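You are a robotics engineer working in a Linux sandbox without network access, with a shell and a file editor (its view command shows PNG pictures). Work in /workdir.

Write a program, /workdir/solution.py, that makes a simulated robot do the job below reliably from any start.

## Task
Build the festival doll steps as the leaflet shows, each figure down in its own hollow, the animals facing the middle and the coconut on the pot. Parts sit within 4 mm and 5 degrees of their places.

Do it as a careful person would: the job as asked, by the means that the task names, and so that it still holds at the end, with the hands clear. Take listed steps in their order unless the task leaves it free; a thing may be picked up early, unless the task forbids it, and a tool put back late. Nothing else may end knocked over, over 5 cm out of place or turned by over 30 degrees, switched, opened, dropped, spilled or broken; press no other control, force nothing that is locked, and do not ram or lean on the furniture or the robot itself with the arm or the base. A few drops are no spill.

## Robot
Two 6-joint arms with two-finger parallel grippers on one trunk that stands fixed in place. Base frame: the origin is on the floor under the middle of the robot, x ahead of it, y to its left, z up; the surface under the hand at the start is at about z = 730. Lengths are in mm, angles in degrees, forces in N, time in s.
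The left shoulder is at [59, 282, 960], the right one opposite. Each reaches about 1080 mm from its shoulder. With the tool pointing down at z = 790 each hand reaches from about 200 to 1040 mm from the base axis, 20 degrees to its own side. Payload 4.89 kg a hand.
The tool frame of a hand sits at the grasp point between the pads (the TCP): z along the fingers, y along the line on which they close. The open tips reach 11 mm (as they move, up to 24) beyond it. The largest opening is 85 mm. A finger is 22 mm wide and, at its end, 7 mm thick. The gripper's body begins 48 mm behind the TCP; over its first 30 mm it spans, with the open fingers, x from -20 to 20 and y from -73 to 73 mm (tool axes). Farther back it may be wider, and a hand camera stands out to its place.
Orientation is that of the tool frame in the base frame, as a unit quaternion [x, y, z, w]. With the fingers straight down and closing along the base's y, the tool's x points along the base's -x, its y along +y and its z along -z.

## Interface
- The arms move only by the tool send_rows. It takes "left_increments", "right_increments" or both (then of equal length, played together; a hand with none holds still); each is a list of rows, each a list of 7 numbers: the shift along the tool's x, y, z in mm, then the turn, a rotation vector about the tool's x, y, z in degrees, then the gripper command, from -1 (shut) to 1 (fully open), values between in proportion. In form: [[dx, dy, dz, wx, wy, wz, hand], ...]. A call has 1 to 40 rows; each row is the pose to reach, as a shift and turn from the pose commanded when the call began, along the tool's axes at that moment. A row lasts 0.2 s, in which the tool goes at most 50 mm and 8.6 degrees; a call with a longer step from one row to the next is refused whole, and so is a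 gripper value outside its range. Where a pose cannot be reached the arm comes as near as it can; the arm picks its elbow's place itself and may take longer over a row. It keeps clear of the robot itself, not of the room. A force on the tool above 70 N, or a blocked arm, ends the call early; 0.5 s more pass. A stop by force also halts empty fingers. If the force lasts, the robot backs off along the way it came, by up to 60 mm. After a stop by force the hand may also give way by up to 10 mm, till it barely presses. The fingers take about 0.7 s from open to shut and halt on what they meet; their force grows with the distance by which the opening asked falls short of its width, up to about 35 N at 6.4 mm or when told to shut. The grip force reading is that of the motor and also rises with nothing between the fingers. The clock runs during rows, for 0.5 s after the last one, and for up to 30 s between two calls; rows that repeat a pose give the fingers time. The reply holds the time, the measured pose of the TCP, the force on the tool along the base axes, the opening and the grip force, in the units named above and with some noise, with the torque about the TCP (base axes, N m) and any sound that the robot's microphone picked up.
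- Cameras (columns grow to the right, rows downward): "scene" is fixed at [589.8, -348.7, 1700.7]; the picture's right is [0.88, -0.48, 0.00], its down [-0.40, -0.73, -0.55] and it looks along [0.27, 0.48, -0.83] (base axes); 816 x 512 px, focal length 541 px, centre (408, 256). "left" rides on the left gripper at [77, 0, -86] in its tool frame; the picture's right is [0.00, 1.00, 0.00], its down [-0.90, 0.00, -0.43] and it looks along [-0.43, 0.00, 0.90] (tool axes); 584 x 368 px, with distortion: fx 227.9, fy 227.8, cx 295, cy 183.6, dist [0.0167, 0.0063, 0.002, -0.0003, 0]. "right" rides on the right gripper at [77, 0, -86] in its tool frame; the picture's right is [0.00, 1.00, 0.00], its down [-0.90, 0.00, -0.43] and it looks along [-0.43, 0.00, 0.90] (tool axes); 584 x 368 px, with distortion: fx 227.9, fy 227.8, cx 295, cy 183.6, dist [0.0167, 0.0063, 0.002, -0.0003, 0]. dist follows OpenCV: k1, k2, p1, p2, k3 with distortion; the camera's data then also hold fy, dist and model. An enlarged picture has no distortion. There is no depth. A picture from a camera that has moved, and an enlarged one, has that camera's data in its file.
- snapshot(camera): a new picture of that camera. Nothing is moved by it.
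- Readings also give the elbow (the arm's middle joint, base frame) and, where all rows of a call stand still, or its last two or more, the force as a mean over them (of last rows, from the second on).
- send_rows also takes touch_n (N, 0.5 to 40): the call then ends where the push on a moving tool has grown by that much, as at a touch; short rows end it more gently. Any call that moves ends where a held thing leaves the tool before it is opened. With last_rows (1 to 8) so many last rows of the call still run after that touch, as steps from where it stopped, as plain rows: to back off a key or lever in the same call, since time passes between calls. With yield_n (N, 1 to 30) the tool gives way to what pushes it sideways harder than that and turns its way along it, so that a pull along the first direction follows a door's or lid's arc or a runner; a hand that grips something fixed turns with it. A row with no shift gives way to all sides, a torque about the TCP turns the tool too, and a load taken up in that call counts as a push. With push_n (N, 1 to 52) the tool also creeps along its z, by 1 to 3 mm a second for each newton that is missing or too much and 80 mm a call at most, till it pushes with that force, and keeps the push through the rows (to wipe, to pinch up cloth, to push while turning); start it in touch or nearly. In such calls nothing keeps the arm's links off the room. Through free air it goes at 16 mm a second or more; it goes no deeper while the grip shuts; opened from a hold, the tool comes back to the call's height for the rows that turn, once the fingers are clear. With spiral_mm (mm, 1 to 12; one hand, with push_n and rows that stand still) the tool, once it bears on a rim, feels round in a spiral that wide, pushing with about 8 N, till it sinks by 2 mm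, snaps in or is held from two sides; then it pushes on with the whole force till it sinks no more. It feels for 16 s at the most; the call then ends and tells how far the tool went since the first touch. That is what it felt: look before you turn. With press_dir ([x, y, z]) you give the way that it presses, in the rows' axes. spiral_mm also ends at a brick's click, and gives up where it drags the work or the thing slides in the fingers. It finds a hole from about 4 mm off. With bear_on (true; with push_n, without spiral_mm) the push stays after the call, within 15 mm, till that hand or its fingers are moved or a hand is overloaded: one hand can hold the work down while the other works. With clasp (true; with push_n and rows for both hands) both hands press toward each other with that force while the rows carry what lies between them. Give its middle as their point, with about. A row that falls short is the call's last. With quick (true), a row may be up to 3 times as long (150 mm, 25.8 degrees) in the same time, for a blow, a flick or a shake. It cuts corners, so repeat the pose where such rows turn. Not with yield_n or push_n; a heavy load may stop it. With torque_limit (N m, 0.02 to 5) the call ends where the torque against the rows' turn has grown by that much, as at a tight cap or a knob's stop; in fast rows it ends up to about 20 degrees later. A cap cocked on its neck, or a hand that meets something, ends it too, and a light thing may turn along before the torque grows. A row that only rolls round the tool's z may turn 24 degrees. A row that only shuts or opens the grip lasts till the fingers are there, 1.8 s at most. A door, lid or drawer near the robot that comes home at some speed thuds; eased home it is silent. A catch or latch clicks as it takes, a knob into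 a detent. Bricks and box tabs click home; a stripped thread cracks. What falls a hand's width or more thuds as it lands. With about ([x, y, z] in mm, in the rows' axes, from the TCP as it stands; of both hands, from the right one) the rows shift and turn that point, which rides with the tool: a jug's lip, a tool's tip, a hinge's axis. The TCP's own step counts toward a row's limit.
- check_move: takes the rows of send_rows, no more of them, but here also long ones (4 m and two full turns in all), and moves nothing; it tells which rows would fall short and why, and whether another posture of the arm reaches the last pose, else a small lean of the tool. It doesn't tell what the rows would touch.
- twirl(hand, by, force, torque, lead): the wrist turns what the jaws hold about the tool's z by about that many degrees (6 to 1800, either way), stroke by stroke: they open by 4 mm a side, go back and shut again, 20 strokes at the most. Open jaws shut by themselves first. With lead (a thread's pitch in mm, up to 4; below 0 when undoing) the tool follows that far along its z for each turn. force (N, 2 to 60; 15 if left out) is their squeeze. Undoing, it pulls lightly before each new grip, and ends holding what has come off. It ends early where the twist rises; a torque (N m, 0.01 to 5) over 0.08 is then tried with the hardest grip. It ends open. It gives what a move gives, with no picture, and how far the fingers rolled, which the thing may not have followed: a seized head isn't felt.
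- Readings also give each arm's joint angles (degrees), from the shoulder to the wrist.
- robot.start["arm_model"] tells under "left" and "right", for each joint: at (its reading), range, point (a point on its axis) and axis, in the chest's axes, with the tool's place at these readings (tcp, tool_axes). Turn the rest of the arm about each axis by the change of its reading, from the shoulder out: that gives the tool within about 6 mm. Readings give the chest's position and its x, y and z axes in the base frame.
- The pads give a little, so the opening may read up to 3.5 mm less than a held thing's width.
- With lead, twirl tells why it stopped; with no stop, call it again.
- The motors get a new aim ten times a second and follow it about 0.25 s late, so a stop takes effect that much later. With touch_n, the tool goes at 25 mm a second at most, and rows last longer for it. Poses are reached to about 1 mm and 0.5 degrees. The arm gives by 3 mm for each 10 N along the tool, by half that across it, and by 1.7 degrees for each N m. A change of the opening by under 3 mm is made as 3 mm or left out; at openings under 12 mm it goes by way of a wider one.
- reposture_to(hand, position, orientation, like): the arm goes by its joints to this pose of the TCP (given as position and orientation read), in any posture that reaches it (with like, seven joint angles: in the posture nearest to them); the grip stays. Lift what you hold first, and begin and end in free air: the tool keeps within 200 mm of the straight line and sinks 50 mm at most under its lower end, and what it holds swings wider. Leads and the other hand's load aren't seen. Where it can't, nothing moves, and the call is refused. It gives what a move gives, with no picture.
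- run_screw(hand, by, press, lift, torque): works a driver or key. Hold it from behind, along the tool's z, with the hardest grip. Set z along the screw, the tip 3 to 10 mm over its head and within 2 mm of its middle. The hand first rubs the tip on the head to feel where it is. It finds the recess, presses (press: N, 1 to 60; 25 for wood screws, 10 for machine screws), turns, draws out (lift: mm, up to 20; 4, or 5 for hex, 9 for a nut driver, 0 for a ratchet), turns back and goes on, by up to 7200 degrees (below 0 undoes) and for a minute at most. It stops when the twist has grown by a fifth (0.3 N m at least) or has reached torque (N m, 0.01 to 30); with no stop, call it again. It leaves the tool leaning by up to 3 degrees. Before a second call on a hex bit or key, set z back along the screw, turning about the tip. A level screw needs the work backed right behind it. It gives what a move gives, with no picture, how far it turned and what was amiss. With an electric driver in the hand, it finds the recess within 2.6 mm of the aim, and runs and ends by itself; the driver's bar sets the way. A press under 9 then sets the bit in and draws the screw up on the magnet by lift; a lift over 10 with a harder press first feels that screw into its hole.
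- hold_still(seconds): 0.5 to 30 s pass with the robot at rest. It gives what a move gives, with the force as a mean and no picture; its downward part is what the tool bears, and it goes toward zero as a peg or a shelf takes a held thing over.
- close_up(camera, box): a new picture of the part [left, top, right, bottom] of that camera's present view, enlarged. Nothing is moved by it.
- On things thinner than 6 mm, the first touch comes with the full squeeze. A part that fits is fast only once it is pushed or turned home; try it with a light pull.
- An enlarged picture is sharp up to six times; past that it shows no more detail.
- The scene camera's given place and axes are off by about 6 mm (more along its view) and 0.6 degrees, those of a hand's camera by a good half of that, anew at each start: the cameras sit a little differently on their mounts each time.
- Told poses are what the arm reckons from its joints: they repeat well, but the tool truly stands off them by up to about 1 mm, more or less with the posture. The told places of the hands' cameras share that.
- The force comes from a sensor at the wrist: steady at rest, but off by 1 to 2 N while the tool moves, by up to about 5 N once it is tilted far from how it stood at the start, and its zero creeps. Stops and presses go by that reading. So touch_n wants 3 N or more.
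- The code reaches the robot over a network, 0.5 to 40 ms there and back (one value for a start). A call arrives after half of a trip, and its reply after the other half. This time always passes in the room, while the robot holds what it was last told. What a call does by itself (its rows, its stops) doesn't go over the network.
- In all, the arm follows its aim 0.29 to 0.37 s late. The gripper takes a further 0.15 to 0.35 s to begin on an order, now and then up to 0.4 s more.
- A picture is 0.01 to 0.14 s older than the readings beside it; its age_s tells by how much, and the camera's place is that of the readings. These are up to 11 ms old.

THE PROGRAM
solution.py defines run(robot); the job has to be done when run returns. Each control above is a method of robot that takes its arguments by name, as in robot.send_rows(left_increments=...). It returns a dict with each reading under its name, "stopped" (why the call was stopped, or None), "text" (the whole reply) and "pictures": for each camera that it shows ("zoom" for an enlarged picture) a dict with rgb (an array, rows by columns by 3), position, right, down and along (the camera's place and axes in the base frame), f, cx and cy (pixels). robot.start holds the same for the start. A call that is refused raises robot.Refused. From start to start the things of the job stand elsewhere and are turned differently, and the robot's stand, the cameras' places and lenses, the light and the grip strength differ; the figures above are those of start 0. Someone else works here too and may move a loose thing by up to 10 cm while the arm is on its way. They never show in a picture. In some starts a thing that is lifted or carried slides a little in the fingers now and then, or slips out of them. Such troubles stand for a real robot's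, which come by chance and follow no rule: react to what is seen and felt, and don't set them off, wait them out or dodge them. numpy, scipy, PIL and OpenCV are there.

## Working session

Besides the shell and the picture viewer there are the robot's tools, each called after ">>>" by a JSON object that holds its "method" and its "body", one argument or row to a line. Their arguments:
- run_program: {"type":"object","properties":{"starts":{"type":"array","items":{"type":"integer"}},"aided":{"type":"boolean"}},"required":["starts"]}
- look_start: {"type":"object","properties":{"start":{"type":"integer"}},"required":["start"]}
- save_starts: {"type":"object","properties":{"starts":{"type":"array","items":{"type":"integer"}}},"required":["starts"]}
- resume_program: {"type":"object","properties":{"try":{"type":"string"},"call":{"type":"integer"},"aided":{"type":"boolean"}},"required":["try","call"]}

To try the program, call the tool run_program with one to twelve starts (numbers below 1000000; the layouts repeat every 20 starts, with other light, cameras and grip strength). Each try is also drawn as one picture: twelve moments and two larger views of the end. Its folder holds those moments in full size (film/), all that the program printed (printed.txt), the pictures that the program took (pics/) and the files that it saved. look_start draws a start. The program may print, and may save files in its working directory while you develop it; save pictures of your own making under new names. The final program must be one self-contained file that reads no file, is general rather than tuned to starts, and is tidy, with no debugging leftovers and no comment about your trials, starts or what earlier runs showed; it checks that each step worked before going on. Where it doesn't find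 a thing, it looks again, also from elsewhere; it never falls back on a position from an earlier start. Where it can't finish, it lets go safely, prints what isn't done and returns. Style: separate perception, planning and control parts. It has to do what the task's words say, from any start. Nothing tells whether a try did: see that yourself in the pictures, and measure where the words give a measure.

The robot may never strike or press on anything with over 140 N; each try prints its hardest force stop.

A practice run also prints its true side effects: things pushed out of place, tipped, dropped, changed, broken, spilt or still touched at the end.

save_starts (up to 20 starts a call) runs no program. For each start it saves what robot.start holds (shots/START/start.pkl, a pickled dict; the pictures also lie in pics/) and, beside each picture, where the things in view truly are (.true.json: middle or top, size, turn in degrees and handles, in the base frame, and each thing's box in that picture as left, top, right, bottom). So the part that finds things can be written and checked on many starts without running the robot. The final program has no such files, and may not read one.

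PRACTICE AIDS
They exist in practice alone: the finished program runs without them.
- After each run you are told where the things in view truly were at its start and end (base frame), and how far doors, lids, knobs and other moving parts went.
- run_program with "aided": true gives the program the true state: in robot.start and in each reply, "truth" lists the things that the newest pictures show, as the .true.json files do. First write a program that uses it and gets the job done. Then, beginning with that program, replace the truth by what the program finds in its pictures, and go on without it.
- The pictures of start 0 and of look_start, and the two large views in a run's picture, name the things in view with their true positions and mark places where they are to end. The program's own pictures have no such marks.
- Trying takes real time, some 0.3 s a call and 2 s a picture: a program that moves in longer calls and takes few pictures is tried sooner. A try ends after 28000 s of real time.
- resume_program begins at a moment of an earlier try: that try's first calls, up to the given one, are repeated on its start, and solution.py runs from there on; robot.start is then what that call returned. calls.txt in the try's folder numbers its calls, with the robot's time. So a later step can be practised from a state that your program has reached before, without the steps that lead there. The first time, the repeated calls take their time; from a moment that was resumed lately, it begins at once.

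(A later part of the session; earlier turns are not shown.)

>>> {"method": "run_program", "body": {
  "starts": [2],
  "aided": true
}}

```text
start 2: the program ran to its end; ended at 92 s after 45 calls; force stops 0; side effects: go tread is still touched; picture: runs/008_start2/film.png
truly, at the start (base frame, mm): grooved stand base middle [855.0, 229.0, 739.0], turned -80.0 degrees; stepped side middle [906.0, 537.0, 805.0], turned -90.0 degrees; stepped side middle [945.0, 537.0, 805.0], turned -90.0 degrees; patterned apron middle [867.0, 537.0, 752.0], turned -90.0 degrees; painted arch middle [972.0, -101.0, 795.0], turned -91.0 degrees; stand tread middle [669.0, 536.0, 743.0], turned -90.0 degrees; stand tread middle [743.0, 536.0, 743.0], turned -90.0 degrees; stand tread middle [817.0, 536.0, 743.0], turned -90.0 degrees; toy parrot middle [880.0, -99.0, 764.0], turned -1.0 degrees; toy pot middle [706.0, -156.0, 756.0], turned -91.0 degrees; toy parrot middle [793.0, 22.0, 764.0], turned -1.0 degrees; toy elephant middle [788.0, -218.0, 761.0], turned 179.0 degrees; toy tower middle [883.0, -39.0, 767.0], turned -91.0 degrees; toy elephant middle [708.0, 24.0, 761.0], turned 179.0 degrees; toy cow middle [794.0, -98.0, 765.0], turned -1.0 degrees; toy drum middle [708.0, -36.0, 761.0], turned -91.0 degrees
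truly, at the end (base frame, mm): grooved stand base middle [810.0, 221.0, 739.0], turned -80.0 degrees; stepped side middle [906.0, 537.0, 805.0], turned -90.0 degrees; stepped side middle [945.0, 537.0, 805.0], turned -90.0 degrees; patterned apron middle [867.0, 537.0, 752.0], turned -90.0 degrees; painted arch middle [972.0, -101.0, 795.0], turned -91.0 degrees; stand tread middle [669.0, 536.0, 743.0], turned -90.0 degrees; stand tread middle [743.0, 536.0, 875.0], turned -90.0 degrees; stand tread middle [817.0, 536.0, 743.0], turned -90.0 degrees; toy parrot middle [880.0, -99.0, 764.0], turned -1.0 degrees; toy pot middle [706.0, -156.0, 756.0], turned -91.0 degrees; toy parrot middle [793.0, 22.0, 764.0], turned -1.0 degrees; toy elephant middle [788.0, -218.0, 761.0], turned 179.0 degrees; toy tower middle [883.0, -39.0, 767.0], turned -91.0 degrees; toy elephant middle [708.0, 24.0, 761.0], turned 179.0 degrees; toy cow middle [794.0, -98.0, 765.0], turned -1.0 degrees; toy drum middle [708.0, -36.0, 761.0], turned -91.0 degrees
ip_force: 0.1
right_joint angles: [-0.4, 4.9, 0.0, 105.5, 110.4, 90.0, -0.4]
right_elbow: [96.1, -413.2, 1383.0]
left joints allow a turn about the tool's z of: [180.0, -160.0]
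chest position: [-0.1, -0.1, 960.0]
chest axes: [[1.0, 0.0, 0.0], [0.0, 1.0, 0.0], [0.0, 0.0, 1.0]]
left -> [714.8 234.7 767.3] at [714.3, 234.1, 766.7] [1.2, 0.4, 0.1] 32.0 None [4.5, 41.6, 0.0, 91.8, 133.3, 90.0, 14.8] []
left -> [714.8 234.7 767.3] at [714.3, 234.1, 766.7] [0.1, -0.1, 0.1] 42.0 None [4.5, 41.6, 0.0, 91.8, 133.2, 90.0, 14.8] []
left -> [714.8 234.7 850. ] at [714.9, 234.1, 849.7] [-0.4, -0.1, -0.5] 42.0 None [4.5, 34.6, 0.0, 89.1, 123.7, 90.0, 14.8] []
left -> [743.3 566.4 820. ] at [742.8, 566.2, 819.9] [0.0, -0.8, 0.8] 42.0 None [-23.2, 38.8, 0.0, 87.1, 126.2, 89.8, -23.0] []
left -> [743.3 566.4 768.3] at [742.8, 566.0, 768.2] [-0.3, -0.3, 0.3] 41.6 None [-23.2, 43.2, 0.0, 88.2, 131.6, 89.9, -23.0] []
left -> [743.3 566.4 768.3] at [742.8, 566.0, 768.3] [-0.6, 0.0, 0.2] 31.6 None [-23.2, 43.2, 0.0, 88.3, 131.6, 89.9, -23.0] []
left -> [743.3 566.4 830. ] at [742.8, 566.0, 829.7] [-0.5, -0.4, -1.0] 31.6 None [-23.2, 38.1, 0.0, 86.5, 124.7, 89.9, -23.0] []
time: 80.6
left_position: [742.9, 566.0, 829.7]
left_orientation: [-0.002, 1.0, 0.0, 0.001]
left_contact_force: [-0.3, -0.5, -0.9]
left_mean force: [-0.47, -0.39, -0.76]
left_torque: [0.09, -0.04, -0.01]
left_width: 31.6
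left_grip_force: 36.5
left_joint angles: [-23.2, 38.1, 0.0, 86.6, 124.8, 89.9, -23.0]
left_elbow: [303.8, 517.0, 1294.0]
right_position: [564.4, -289.1, 1004.5]
right_orientation: [0.0, 1.0, 0.0, 0.0]
right_contact_force: [-0.2, -0.4, -0.3]
right_mean force: [-0.05, -0.25, -0.3]
right_torque: [0.04, -0.02, -0.01]
right_width: 85.2
right_grip_force: 0.1
right_joint angles: [-0.4, 4.9, 0.0, 105.5, 110.4, 90.0, -0.4]
right_elbow: [96.1, -413.2, 1383.0]
chest position: [-0.1, -0.1, 960.0]
chest axes: [[1.0, 0.0, 0.0], [0.0, 1.0, 0.0], [0.0, 0.0, 1.0]]
left -> [743.3 566.4 900. ] at [742.8, 565.8, 900.0] [-0.1, -0.3, -0.8] 31.6 None [-23.2, 33.3, 0.0, 83.0, 116.4, 89.9, -23.0] []
[{'name': 'stand tread', 'centre': [669.0, 536.0, 743.0], 'size': [232.0, 50.0, 11.0], 'yaw': -90.0, 'tilt': 0, 'foot_top_z': [738.0, 749.0]}, {'name': 'stand tread', 'centre': [743.0, 536.0, 875.0], 'size': [232.0, 50.0, 11.0], 'yaw': -90.0, 'tilt': 0, 'foot_top_z': [869.0, 881.0]}, {'name': 'stand tread', 'centre': [817.0, 536.0, 743.0], 'size': [232.0, 50.0, 11.0], 'yaw': -90.0, 'tilt': 0, 'foot_top_z': [738.0, 749.0]}]
```

```bash
cd /workdir; cat runs/008_start2/printed.txt; ls runs runs/008_start2 dev src; cat dev/e1.py
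```

```text
left -> [759.1 242.6 850. ] at [758.8, 243.0, 850.0] [-0.9, 0.1, 0.3] 0.0 None [3.5, 39.3, 0.0, 80.7, 119.9, 89.9, 13.7] []
settle [759.3, 242.7, 850.2]
settle [759.3, 242.8, 850.3]
settle [759.3, 242.8, 850.3]
left -> [759.4 242.6 850. ] at [759.3, 242.8, 850.3] [-1.1, 0.5, 0.3] 0.0 None [3.5, 39.3, 0.0, 80.7, 120.1, 89.9, 13.7] []
left -> [759.4 242.9 850. ] at [759.3, 242.7, 850.3] [-1.0, 0.4, 0.4] 0.0 None [3.5, 39.3, 0.0, 80.7, 120.1, 89.9, 13.7] []
left -> [759.1 242.6 850.3] at [759.3, 242.8, 850.3] [-0.8, 0.1, 0.3] 0.0 None [3.5, 39.3, 0.0, 80.7, 120.1, 89.9, 13.7] []
left -> [760.1 243.6 851. ] at [759.8, 243.8, 851.1] [-0.3, -0.1, 0.0] 0.0 None [3.4, 39.3, 0.0, 80.6, 119.9, 89.9, 13.6] []
left -> [759.1 242.6 850. ] at [759.1, 242.7, 850.3] [0.0, 0.2, 0.2] 0.0 None [3.5, 39.3, 0.0, 80.7, 120.1, 89.9, 13.7] []
left -> [759.1 242.6 782. ] at [759.4, 242.6, 782.1] [-0.3, 0.0, 0.7] 0.0 None [3.5, 44.5, 0.0, 83.0, 127.6, 89.9, 13.7] []
TOUCH top [759.8, 242.6, 771.9] [-0.6, -0.6, 1.3] stopped in row 14 (left hand): the force on the tool changed by as much as was asked; the commanded pose now lies on the row's line, as far along as the tool got 14.0
    [759.8, 242.6, 771.9] [-0.5, -0.6, 0.6]
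left -> [759.1 242.6 782. ] at [758.5, 243.5, 781.5] [-0.1, 0.0, -0.8] 0.0 None [3.4, 44.5, 0.0, 83.2, 127.7, 89.9, 13.7] []
left -> [764.3 213.1 782. ] at [764.1, 213.5, 781.6] [-0.5, 0.5, 0.3] 0.0 None [5.8, 45.9, 0.0, 80.4, 126.3, 89.9, 16.0] []
TOUCH hollow [763.7, 212.9, 765.8] [0.3, -0.4, 1.1] stopped in row 20 (left hand): the force on the tool changed by as much as was asked; the commanded pose now lies on the row's line, as far along as the tool got 21.8
    [763.7, 212.9, 765.8] [0.2, -0.3, 0.5]
left -> [764.3 213.1 782. ] at [764.9, 213.5, 781.8] [0.4, 0.0, 0.2] 0.0 None [5.8, 45.9, 0.0, 80.3, 126.2, 89.9, 16.0] []
left -> [721.  205.4 782. ] at [721.6, 205.6, 782.2] [-0.7, -0.1, -0.1] 0.0 None [6.9, 41.7, 0.0, 88.7, 130.6, 90.1, 106.8] []
TOUCH hull14 [721.5, 205.8, 754.1] [-0.4, -0.5, 0.7] stopped in row 30 (left hand): the force on the tool changed by as much as was asked; the commanded pose now lies on the row's line, as far along as the tool got 34.1
    [721.5, 205.8, 754.1] [0.1, -0.4, 0.4]
left -> [721.  205.4 782. ] at [720.9, 204.7, 782.3] [0.0, -0.1, -0.1] 0.0 None [7.0, 41.6, 0.0, 88.7, 130.6, 90.1, 106.8] []
left -> [718.1 204.8 782. ] at [717.4, 204.9, 782.3] [0.6, -0.4, -0.2] 0.0 None [7.0, 41.3, 0.0, 89.4, 130.9, 90.1, 106.9] []
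TOUCH hull17 [717.8, 204.9, 754.1] [0.2, -0.7, 0.8] stopped in row 30 (left hand): the force on the tool changed by as much as was asked; the commanded pose now lies on the row's line, as far along as the tool got 44.1
    [717.9, 204.9, 754.1] [0.5, -0.5, 0.4]
left -> [718.1 204.8 782. ] at [718.2, 204.8, 781.8] [-0.2, 0.1, -0.1] 0.0 None [7.0, 41.4, 0.0, 89.3, 130.9, 90.1, 106.9] []
left -> [764.3 213.1 800. ] at [763.9, 213.3, 800.1] [-0.2, -0.3, -0.4] 42.4 None [5.8, 44.4, 0.0, 80.0, 124.5, 89.8, 16.2] []
left -> [842.6 301.4 782. ] at [842.7, 301.2, 782.1] [-0.7, -0.7, 0.2] 42.4 None [-1.1, 52.9, 0.0, 66.5, 119.4, 90.0, 8.8] []
TOUCH above [842.6, 301.5, 772.2] [-0.4, -0.3, 0.5] None 54.4
    [842.7, 301.5, 772.3] [-0.6, -0.2, 0.6]
left -> [842.6 301.4 782. ] at [842.5, 301.2, 781.2] [-0.1, -0.5, -0.6] 42.4 None [-1.1, 52.9, 0.0, 66.6, 119.5, 90.0, 8.8] []
left -> [759.1 242.6 800. ] at [758.7, 241.9, 799.2] [-0.1, -0.3, -0.1] 42.4 None [3.6, 43.1, 0.0, 82.6, 125.7, 90.0, 13.5] []
left -> [759.1 242.6 767.3] at [758.8, 242.3, 767.2] [-0.5, -0.4, 0.6] 42.4 None [3.6, 45.7, 0.0, 83.4, 129.1, 90.0, 13.5] []
left -> [759.1 242.6 767.3] at [759.1, 242.4, 767.2] [-0.7, -0.1, 0.6] 32.0 None [3.6, 45.8, 0.0, 83.4, 129.2, 90.1, 13.6] []
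time: 61.8
left_position: [759.1, 242.4, 767.2]
left_orientation: [-0.087, 0.996, 0.0, 0.001]
left_contact_force: [-0.7, -0.1, 0.6]
left_mean force: [-0.38, -0.02, 0.68]
left_torque: [0.06, -0.34, 0.02]
left_width: 32.0
left_grip_force: 36.1
left_joint angles: [3.6, 45.8, 0.0, 83.4, 129.2, 90.1, 13.6]
left_elbow: [362.9, 393.9, 1256.9]
right_position: [564.4, -289.2, 1004.5]
right_orientation: [0.0, 1.0, 0.0, 0.0]
right_contact_force: [-0.1, -0.6, 0.3]
right_mean force: [-0.11, -0.38, 0.19]
right_torque: [0.07, -0.03, 0.0]
right_width: 85.2
right_grip_force: 0.1
right_joint angles: [-0.4, 4.9, 0.0, 105.5, 110.4, 90.0, -0.4]
right_elbow: [96.1, -413.2, 1383.0]
left joints allow a turn about the tool's z of: [180.0, -160.0]
chest position: [-0.1, -0.1, 960.0]
chest axes: [[1.0, 0.0, 0.0], [0.0, 1.0, 0.0], [0.0, 0.0, 1.0]]
left -> [714.8 234.7 767.3] at [714.3, 234.1, 766.7] [1.2, 0.4, 0.1] 32.0 None [4.5, 41.6, 0.0, 91.8, 133.3, 90.0, 14.8] []
left -> [714.8 234.7 767.3] at [714.3, 234.1, 766.7] [0.1, -0.1, 0.1] 42.0 None [4.5, 41.6, 0.0, 91.8, 133.2, 90.0, 14.8] []
left -> [714.8 234.7 850. ] at [714.9, 234.1, 849.7] [-0.4, -0.1, -0.5] 42.0 None [4.5, 34.6, 0.0, 89.1, 123.7, 90.0, 14.8] []
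left -> [743.3 566.4 820. ] at [742.8, 566.2, 819.9] [0.0, -0.8, 0.8] 42.0 None [-23.2, 38.8, 0.0, 87.1, 126.2, 89.8, -23.0] []
left -> [743.3 566.4 768.3] at [742.8, 566.0, 768.2] [-0.3, -0.3, 0.3] 41.6 None [-23.2, 43.2, 0.0, 88.2, 131.6, 89.9, -23.0] []
left -> [743.3 566.4 768.3] at [742.8, 566.0, 768.3] [-0.6, 0.0, 0.2] 31.6 None [-23.2, 43.2, 0.0, 88.3, 131.6, 89.9, -23.0] []
left -> [743.3 566.4 830. ] at [742.8, 566.0, 829.7] [-0.5, -0.4, -1.0] 31.6 None [-23.2, 38.1, 0.0, 86.5, 124.7, 89.9, -23.0] []
time: 80.6
left_position: [742.9, 566.0, 829.7]
left_orientation: [-0.002, 1.0, 0.0, 0.001]
left_contact_force: [-0.3, -0.5, -0.9]
left_mean force: [-0.47, -0.39, -0.76]
left_torque: [0.09, -0.04, -0.01]
left_width: 31.6
left_grip_force: 36.5
left_joint angles: [-23.2, 38.1, 0.0, 86.6, 124.8, 89.9, -23.0]
left_elbow: [303.8, 517.0, 1294.0]
right_position: [564.4, -289.1, 1004.5]
right_orientation: [0.0, 1.0, 0.0, 0.0]
right_contact_force: [-0.2, -0.4, -0.3]
right_mean force: [-0.05, -0.25, -0.3]
right_torque: [0.04, -0.02, -0.01]
right_width: 85.2
right_grip_force: 0.1
right_joint angles: [-0.4, 4.9, 0.0, 105.5, 110.4, 90.0, -0.4]
right_elbow: [96.1, -413.2, 1383.0]
chest position: [-0.1, -0.1, 960.0]
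chest axes: [[1.0, 0.0, 0.0], [0.0, 1.0, 0.0], [0.0, 0.0, 1.0]]
left -> [743.3 566.4 900. ] at [742.8, 565.8, 900.0] [-0.1, -0.3, -0.8] 31.6 None [-23.2, 33.3, 0.0, 83.0, 116.4, 89.9, -23.0] []
[{'name': 'stand tread', 'centre': [669.0, 536.0, 743.0], 'size': [232.0, 50.0, 11.0], 'yaw': -90.0, 'tilt': 0, 'foot_top_z': [738.0, 749.0]}, {'name': 'stand tread', 'centre': [743.0, 536.0, 875.0], 'size': [232.0, 50.0, 11.0], 'yaw': -90.0, 'tilt': 0, 'foot_top_z': [869.0, 881.0]}, {'name': 'stand tread', 'centre': [817.0, 536.0, 743.0], 'size': [232.0, 50.0, 11.0], 'yaw': -90.0, 'tilt': 0, 'foot_top_z': [738.0, 749.0]}]
dev:
ba.py
e1.py
m0.py
mont.py
mr2.npy
rect.py
t1.py
t2.py
t3.py
t4.py
t5.py
t6.py
xlib.py

runs:
002_start1
003_start2
004_start2
005_start2
006_start2
007_start2
008_start2

runs/008_start2:
calls.txt
film
film.png
held.pkl
held.png
held2.pkl
held2.png
pics
printed.txt
solution.py

src:
a_geometry.py
b_models.py
def run(robot):
    x=X(robot); h='left'
    B=np.array([855.4,229.3,0]); RB=rz(10.1); P=lambda a,b,z:B+RB@[a,b,0]+[0,0,z]
    def touch(p,R,dz,name,n=3):
        x.move(h,p,R,hold=2)
        rows=[[0,0,float(k),0,0,0,x.g[h]] for k in np.arange(1,dz+.1,1.)]
        r=x.last=robot.send_rows(left_increments=rows,touch_n=n)
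        print('TOUCH',name,r['left_position'],r['left_contact_force'],r['stopped'],r['time'])
        r=x.last=robot.hold_still(seconds=.6); print('   ',r['left_position'],r['left_contact_force'])
        x.cmd[h]=(x.pose(h)[0],R); x.move(h,p,R)
    x.move(h,P(-92.5,30,850),RB@DOWN,g=-1,hold=0)
    for k in range(3): print('settle',robot.hold_still(seconds=.5)['left_position'])
    for d in ([.3,0,0],[.3,.3,0],[0,0,.3],[1,1,1],[0,0,0]): x.move(h,P(-92.5,30,850)+d,hold=0)
    touch(P(-92.5,30,782),RB@DOWN,20,'top')
    touch(P(-92.5,0,782),RB@DOWN,20,'hollow')
    touch(P(-122.5-14,0,782),RB@rz(90)@DOWN,30,'hull14')
    touch(P(-122.5-17,0,782),RB@rz(90)@DOWN,30,'hull17')
    x.move(h,P(-92.5,0,800),RB@DOWN,g=0,hold=4)
    w=x.last['left_width']
    touch(P(0,98-w/2-3.6,782),RB@DOWN,10,'above')
    x.move(h,P(-92.5,30,800),RB@DOWN,g=42/42.6-1,hold=3)
    x.move(h,P(-92.5,30,767.3),hold=1)
    x.move(h,P(-92.5,30,767.3),g=-1,hold=5); print(x.last['text'])
    x.move(h,P(-92.5-45,30,767.3),step=5,hold=1)
    x.move(h,P(-92.5-45,30,767.3),g=42/42.6-1,hold=5)
    x.move(h,P(-92.5-45,30,850))
    x.move(h,[743.3,566.4,820],DOWN)
    x.move(h,[743.3,566.4,768.3],hold=1)
    x.move(h,[743.3,566.4,768.3],g=-1,hold=5)
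    x.move(h,[743.3,566.4,830],step=15,hold=1)
    print(robot.hold_still(seconds=2)['text'])
    x.snap(h,'held')
    x.move(h,[743.3,566.4,900],step=45,hold=1)
    print(robot.hold_still(seconds=10)['truth'][5:8])
    x.snap(h,'held2')
```

```bash
cd /workdir; cat src/a_geometry.py; cat src/b_models.py
```

```text
"""Builds the festival doll steps with a two-armed robot.

The file has five parts: geometry, the models of the things, perception,
planning and control, followed by the job itself. Lengths are in mm, angles in
degrees, poses are 4 x 4 matrices in the robot's base frame.
"""
import itertools
from dataclasses import dataclass, field

import cv2
import numpy as np
from scipy.spatial import ConvexHull
from scipy.spatial.transform import Rotation

# =============================================================================
# Geometry
# =============================================================================

X, Y, Z = np.eye(3)


def unit(v):
    v = np.asarray(v, float)
    return v / np.maximum(np.linalg.norm(v, axis=-1, keepdims=True), 1e-12)


def frame(rotation=None, origin=(0, 0, 0)):
    pose = np.eye(4)
    if rotation is not None:
        pose[:3, :3] = rotation
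    pose[:3, 3] = origin
    return pose


def shift(x=0.0, y=0.0, z=0.0):
    return frame(None, (x, y, z))


def turn(axis, degrees):
    return frame(cv2.Rodrigues(np.radians(degrees) * np.asarray(axis, float))[0])


def twist(step):
    """The pose for a shift and a rotation vector, given as six numbers."""
    return frame(cv2.Rodrigues(np.radians(np.asarray(step[3:6], float)))[0], step[:3])


def untwist(pose):
    return np.r_[pose[:3, 3], Rotation.from_matrix(pose[:3, :3]).as_rotvec(degrees=True)]


def inverse(pose):
    return frame(pose[:3, :3].T, -pose[:3, :3].T @ pose[:3, 3])


def carry(pose, points):
    return np.asarray(points, float) @ pose[:3, :3].T + pose[:3, 3]


def apart(a, b):
    """The distance and the angle between two poses."""
    step = untwist(inverse(a) @ b)
    return np.linalg.norm(step[:3]), np.linalg.norm(step[3:])


def between(a, b, share):
    return a @ twist(share * untwist(inverse(a) @ b))


def heading(pose):
    return np.degrees(np.arctan2(pose[1, 0], pose[0, 0]))


def lean(pose):
    return np.degrees(np.arccos(np.clip(pose[2, 2], -1, 1)))


def wrap(degrees):
    return (degrees + 180.0) % 360.0 - 180.0


def box(x0, x1, y0, y1, z0, z1):
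    return np.array(list(itertools.product((x0, x1), (y0, y1), (z0, z1))), float)


def prism(outline, width, middle=0.0):
    """An outline in x and z, drawn out along y."""
    return np.array([(x, middle + s * width / 2, z) for x, z in outline for s in (-1, 1)], float)


def circle(x, y, radius, corners=24):
    a = np.arange(corners) * 2 * np.pi / corners
    return np.c_[x + radius * np.cos(a), y + radius * np.sin(a)]


def lathe(profile, corners=24):
    """A profile of (radius, height) turned about z."""
    return np.vstack([np.c_[circle(0, 0, r, corners), np.full(corners, z)] for r, z in profile])


def level(outline, z):
    return np.c_[np.asarray(outline, float), np.full(len(outline), z)]


def rectangle(x, y, dx, dy):
    return [(x - dx / 2, y - dy / 2), (x + dx / 2, y - dy / 2), (x + dx / 2, y + dy / 2), (x - dx / 2, y + dy / 2)]


def along(a, b, spacing):
    count = max(1, int(round(np.linalg.norm(b - a) / spacing)))
    return a + (b - a) * ((np.arange(count) + 0.5) / count)[:, None]


class Solids:
    """A union of convex solids, each given by its corner points."""

    def __init__(self, pieces):
        self.hulls = [ConvexHull(points) for points in pieces]
        planes = [h.equations[np.unique(h.equations.round(3) + 0.0, axis=0, return_index=True)[1]] for h in self.hulls]
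        self.first = np.cumsum([0] + [len(p) for p in planes[:-1]])
        self.planes = np.vstack(planes).astype(np.float32)
        self.corners = np.vstack([h.points[h.vertices] for h in self.hulls])
        self.low, self.high = self.corners.min(0), self.corners.max(0)
        self.middle = (self.low + self.high) / 2
        self.radius = np.linalg.norm(self.corners - self.middle, axis=1).max()

    def heights(self, points):
        return np.asarray(points, np.float32) @ self.planes[:, :3].T + self.planes[:, 3]

    def gaps(self, points):
        """How far each point lies outside each solid (never overstated; below 0 inside)."""
        return np.maximum.reduceat(self.heights(points), self.first, axis=1)

    def gap(self, points):
        return self.gaps(points).min(1)

    def hides(self, points, eye, skin=0.2):
        """Whether the line from each point to the eye passes through a solid."""
        hidden = np.zeros(len(points), bool)
        near = np.linalg.norm(np.cross(self.middle - eye, unit(points - eye)), axis=1) < self.radius - min(skin, 0)
        if near.any():
            start = self.heights(points[near]) + np.float32(skin)
            slope = self.heights(eye[None]) + np.float32(skin) - start
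            cut = -start / np.where(np.abs(slope) < 1e-6, np.float32(1e-6), slope)
            enter = np.maximum.reduceat(np.where(slope <= -1e-6, cut, 0), self.first, axis=1)
            leave = np.minimum.reduceat(np.where(slope > -1e-6, cut, 1), self.first, axis=1)
            hidden[near] = (np.maximum(enter, 0) < np.minimum(leave, 1)).any(1)
        return hidden

    def edges(self):
        """Each edge as (index of its solid, one end, other end, normals of its two faces)."""
        for index, hull in enumerate(self.hulls):
            normals = hull.equations[:, :3]
            for face, others in enumerate(hull.neighbors):
                for k, other in enumerate(others):
                    if other > face and normals[face] @ normals[other] < 0.9999:
                        a, b = hull.points[np.delete(hull.simplices[face], k)]
                        yield index, a, b, normals[face], normals[other]

    def surface(self, spacing):
        """Evenly spread points on the outside, with their normals and the index of their solid."""
        rng = np.random.default_rng(0)
        found = []
        for index, hull in enumerate(self.hulls):
            triangles = hull.points[hull.simplices]
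            area = np.linalg.norm(np.cross(triangles[:, 1] - triangles[:, 0], triangles[:, 2] - triangles[:, 0]), axis=1) / 2
            count = int(np.ceil(area.sum() / spacing ** 2))
            pick = np.searchsorted(np.cumsum(area), (np.arange(count) + 0.5) * area.sum() / count)
            points = np.einsum("nk,nkd->nd", rng.dirichlet((1, 1, 1), count), triangles[pick])
            found.append(np.c_[points, hull.equations[pick, :3], np.full(count, index)])
        found = np.vstack(found)
        found = found[self.gap(found[:, :3] + 0.1 * found[:, 3:6]) > 0]
        return found[:, :3], found[:, 3:6], found[:, 6].astype(int)


class Shape(Solids):
    """Coloured solids, with points on the edges and faces by which a camera knows them."""

    def __init__(self, pieces, lines=(), paint=None, spacing=2.0):
        super().__init__([points for _, points in pieces])
        colours = np.array([colour for colour, _ in pieces])
        self._sample_edges(colours, lines, spacing)
        self.face_points, self.face_normals, owner = self.surface(1.5 * spacing)
        self.face_colours = colours[owner].astype("U12")
        if paint:
            self.face_colours = paint(self.face_points, self.face_normals, self.face_colours)

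    def _sample_edges(self, colours, lines, spacing):
        rows = [np.c_[p, np.tile(np.r_[unit(b - a), n1, n2, index], (len(p), 1))]
                for index, a, b, n1, n2 in self.edges() for p in [along(a, b, spacing)]]
        rows = np.vstack(rows)
        points, n1, n2, owner = rows[:, :3], rows[:, 6:9], rows[:, 9:12], rows[:, 12].astype(int)
        alike = colours[owner][:, None] == colours[None, :]
        alike[np.arange(len(rows)), owner] = False
        sharp = np.einsum("ij,ij->i", n1, n2) < np.cos(np.radians(38))
        keep = self.gap(points) > -0.05
        for a, b in ((n1, n2), (n2, n1)):
            onward = unit(b - a * np.einsum("ij,ij->i", a, b)[:, None])
            below, above = (((self.gaps(points + 0.3 * onward + s * a) < 0) & alike).any(1) for s in (-0.03, 0.03))
            keep &= ~(below & ~above)
        rows = np.c_[rows[:, :12], sharp][keep]
        for line in lines:
            for a, b in zip(line[:-1], line[1:]):
                p = along(a, b, spacing)
                rows = np.vstack([rows, np.c_[p, np.tile(np.r_[unit(b - a), np.zeros(6), 1], (len(p), 1))]])
        self.edge_points, self.edge_tangents = rows[:, :3], rows[:, 3:6]
        self.edge_normals, self.edge_sharp = rows[:, 6:12].reshape(-1, 2, 3), rows[:, 12] > 0

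    def seen_edges(self, eye):
        """Indices of the edge points that show from the eye (in the shape's frame), and which are outline."""
        facing = np.einsum("nkd,nd->nk", self.edge_normals, eye - self.edge_points) > 0
        outline = facing[:, 0] != facing[:, 1]
        index = np.flatnonzero(outline | (self.edge_sharp & (facing.any(1) | ~self.edge_normals.any((1, 2)))))
        index = index[~self.hides(self.edge_points[index], eye)]
        return index, outline[index]


def loop(points):
    return np.vstack([points, points[:1]])

# =============================================================================
# Models of the things, each in a frame of its own with z up from its underside
# =============================================================================

TABLE_Z = 730.0
TRAY_Z = 738.0
BASE_HEIGHT = 18.0
TREAD_HEIGHT = 11.0
GROOVE_X, GROOVE_Y, GROOVE_DEPTH = 24.5, 98.0, 12.0
HOLLOW_RADIUS, HOLLOW_PITCH, HOLLOW_DEPTH = 17.7, 60.0, 5.0
BASE_HOLLOW_X = -92.5
SIDE_STEPS = ((-63.0, 44.0), (-11.0, 84.0), (41.0, 124.0))
APRON_SEAT = (-77.0, 13.5)
ARCH_SEAT = (74.0, 98.0)
COCONUT_SEAT = 30.0


def hollow_rims(x, z):
    return [loop(level(circle(x, k * HOLLOW_PITCH, HOLLOW_RADIUS, 32), z)) for k in (-1, 0, 1)]


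def oval(x, z, rx, rz, corners=16):
    return circle(0, 0, 1, corners) * (rx, rz) + (x, z)


def ball(x, y, z, radius):
    a = np.radians(np.arange(-75, 76, 30))
    return lathe(np.c_[radius * np.cos(a), radius * np.sin(a)], 12) + (x, y, z)


def foot(colour):
    return colour, lathe([(15.8, 0), (16.45, 0.8), (16.45, 7.2), (15.8, 8)])


def crosswise(outline):
    """A 7 mm board that faces along x."""
    return carry(turn(Z, 90), prism(outline, 7))


def notched_foot(depth, height):
    """The lower part of a board with two notches that straddle the sides."""
    end = [(116, 0), (104.2, 0), (102.7, 1.5), (102.7, height), (116, height)]
    bridge = [(102.7, depth), (93.3, depth), (93.3, height), (102.7, height)]
    middle = [(-91.8, 0), (91.8, 0), (93.3, 1.5), (93.3, height), (-93.3, height), (-93.3, 1.5)]
    return [end, bridge, middle] + [[(-y, z) for y, z in part] for part in (end, bridge)]


def base_shape():
    grooves = [loop(level(rectangle(GROOVE_X, s * GROOVE_Y, 175.3, 8.9), BASE_HEIGHT)) for s in (-1, 1)]
    return Shape([("pale", box(-122.5, 122.5, -120, 120, 0, BASE_HEIGHT))],
                 grooves + hollow_rims(BASE_HOLLOW_X, BASE_HEIGHT), spacing=3)


def tread_shape():
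    holes = [loop(level(rectangle(0, s * GROOVE_Y, 15.55, 9.5), TREAD_HEIGHT)) for s in (-1, 1)]
    return Shape([("teal", box(-25, 25, -116, 116, 0, TREAD_HEIGHT))], holes + hollow_rims(0, TREAD_HEIGHT), spacing=2.5)


def side_shape():
    outlines = [[(-87, 0), (-80.85, 0), (-80.85, 42.5), (-82.4, 44), (-87, 44)],
                [(-80.85, 0), (-73.15, 0), (-73.15, 29), (-80.85, 29)],
                [(-73.15, 0), (-36, 0), (-36, 44), (-71.6, 44), (-73.15, 42.5)],
                [(-36, 0), (16, 0), (16, 84), (-36, 84)],
                [(16, 0), (70.15, 0), (70.15, 122.5), (68.6, 124), (16, 124)],
                [(70.15, 0), (77.85, 0), (77.85, 111), (70.15, 111)],
                [(77.85, 0), (87, 0), (87, 124), (79.4, 124), (77.85, 122.5)]]
    tabs = [np.vstack([box(x - 7, x + 7, -4, 4, z, z + 6.5), box(x - 5, x + 5, -2, 2, z + 6.5, z + 9.5)]) for x, z in SIDE_STEPS]
    return Shape([("wood", p) for p in [prism(o, 8) for o in outlines] + tabs], spacing=2.5)


def apron_shape():
    return Shape([("red", crosswise(o)) for o in notched_foot(15.5, 29)], spacing=2.5)


ARCH_BANDS = (("blue", 72.0, 59.5), ("yellow", 83.5, 68.0), ("red", 102.3, 81.5))
ARCH_BANDS_Z = 22.0


def arch_shape():
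    a = np.radians(np.arange(0, 181, 12))
    bow = np.c_[116 * np.cos(a), 30 + 85.5 * np.sin(a)]
    a = np.radians(np.arange(0, 181, 4))
    lines = [np.c_[np.full(len(a), -3.5), ry * np.cos(a), ARCH_BANDS_Z + rz * np.sin(a)] for _, ry, rz in ARCH_BANDS]

    def paint(points, normals, colours):
        for colour, ry, rz in ARCH_BANDS[::-1]:
            inside = np.hypot(points[:, 1] / ry, (points[:, 2] - ARCH_BANDS_Z) / rz) < 1
            colours[inside & (normals[:, 0] < -0.9)] = colour
        return colours

    return Shape([("yellow", crosswise(o)) for o in notched_foot(13, 30) + [bow]], lines, paint, spacing=3)


def parrot_shape():
    return Shape([
        foot("red"),
        ("gold", box(-3, 3, -3, 3, 8, 16)),
        ("green", prism([(-7, 16.5), (3.3, 16.5), (10.3, 25.5), (9.8, 39.3), (-2.2, 39.3), (-8, 25)], 13.8)),
        ("green", prism([(-8.5, 20), (2.5, 23.3), (4, 33.7), (-2.5, 34.2)], 14.8)),
        ("green", prism([(-23, 12), (-23, 15.5), (-8.3, 25.8), (-6, 19.5)], 7.5)),
        ("green", prism(oval(5.9, 44.1, 8, 8), 11.8)),
        ("red", prism([(12, 47.5), (16.5, 45.5), (18.7, 40), (17, 39.5), (12, 40)], 5.7))], spacing=1.5)


def elephant_shape():
    return Shape([
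        foot("yellow"),
        ("grey", box(-13, -6.3, -7.3, 7.3, 8, 22)), ("grey", box(2, 8.7, -7.3, 7.3, 8, 22)),
        ("grey", prism(oval(-3, 31.3, 16.8, 12.2), 17.6)),
        ("red", box(-11.5, 3, -9.4, 9.4, 26.5, 44)),
        ("grey", prism(oval(13.7, 37.2, 9.3, 9.3), 15.6)),
        ("pink", prism(oval(9.8, 36.4, 4.3, 7), 20)),
        ("grey", prism([(17.5, 30), (22.5, 34), (23, 15.5), (19, 15.5)], 6.5))], spacing=1.5)


def cow_shape():
    return Shape([
        foot("green"),
        ("white", box(-13.3, -8.3, -6, 6, 8, 22)), ("white", box(4.3, 9.3, -6, 6, 8, 22)),
        ("white", prism(oval(-3, 28, 17, 9), 13.8)),
        ("orange", box(-11.8, -2.3, -7.5, 7.5, 23, 37.3)),
        ("white", prism(oval(3, 36.2, 5.2, 4.9), 11)),
        ("white", prism([(8.5, 35), (10.5, 44), (16, 44), (23.5, 35), (22, 30.7), (14, 30.7)], 11.2)),
        ("red", prism([(10.5, 44), (14, 44), (11.2, 54), (10.8, 54)], 8))], spacing=1.5)


def tower_shape():
    tiers = [(colour, np.vstack([box(-a, a, -a, a, z, z), box(-b, b, -b, b, z + 10.25, z + 10.25)]))
             for k, colour in enumerate(("orange", "white", "orange", "white"))
             for z, a, b in [(8 + 10.25 * k, 11.9 - 1.4 * k, 11 - 1.4 * k)]]
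    return Shape([foot("red")] + tiers + [("gold", lathe([(4.2, 49), (5, 52), (1, 59)], 12))], spacing=1.5)


def drum_shape():
    return Shape([
        foot("yellow"),
        ("blue", lathe([(12, 8), (16, 19.7), (16, 32), (12.3, 43.7)])),
        ("white", lathe([(12.6, 43.7), (12.6, 45.7)])),
        ("dark", lathe([(5.2, 45.7), (5.2, 46.1)], 16))], spacing=1.5)


def lamp_shape():
    return Shape([
        foot("gold"),
        ("gold", lathe([(12, 8), (4, 14)])),
        ("gold", lathe([(4, 14), (4, 26)], 16)),
        ("gold", lathe([(4, 25.5), (13, 29), (13, 39)])),
        ("gold", lathe([(3, 39), (3.5, 45), (1, 51)], 12))], spacing=1.5)


def pot_shape():
    return Shape([
        foot("gold"),
        ("gold", lathe([(13.5, 8), (20, 14), (20, 24), (18, 27), (13, 31)])),
        ("gold", lathe([(13, 31), (16, 37)]))], [loop(level(circle(0, 0, 11.5), 37))], spacing=1.5)


def coconut_shape():
    return Shape([
        ("brown", lathe([(9.5, 0), (9.5, 7)])),
        ("green", lathe([(14, 7), (14.5, 13)])),
        ("brown", lathe([(13.6, 13), (13.6, 18.5), (12.6, 21.5), (4.3, 30.5)])),
        ("brown", lathe([(4.3, 30.5), (2, 35.3)], 16))], spacing=1.5)


def basket_shape():
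    fruit = [("orange", ball(x, y, 30.3, 5.7)) for x, y in circle(0, 0, 8, 6)]
    return Shape([
        foot("purple"),
        ("purple", lathe([(10.5, 8), (16, 15), (16, 27)])),
        ("yellow", ball(0, 0, 38.3, 6))] + fruit, spacing=1.5)
```

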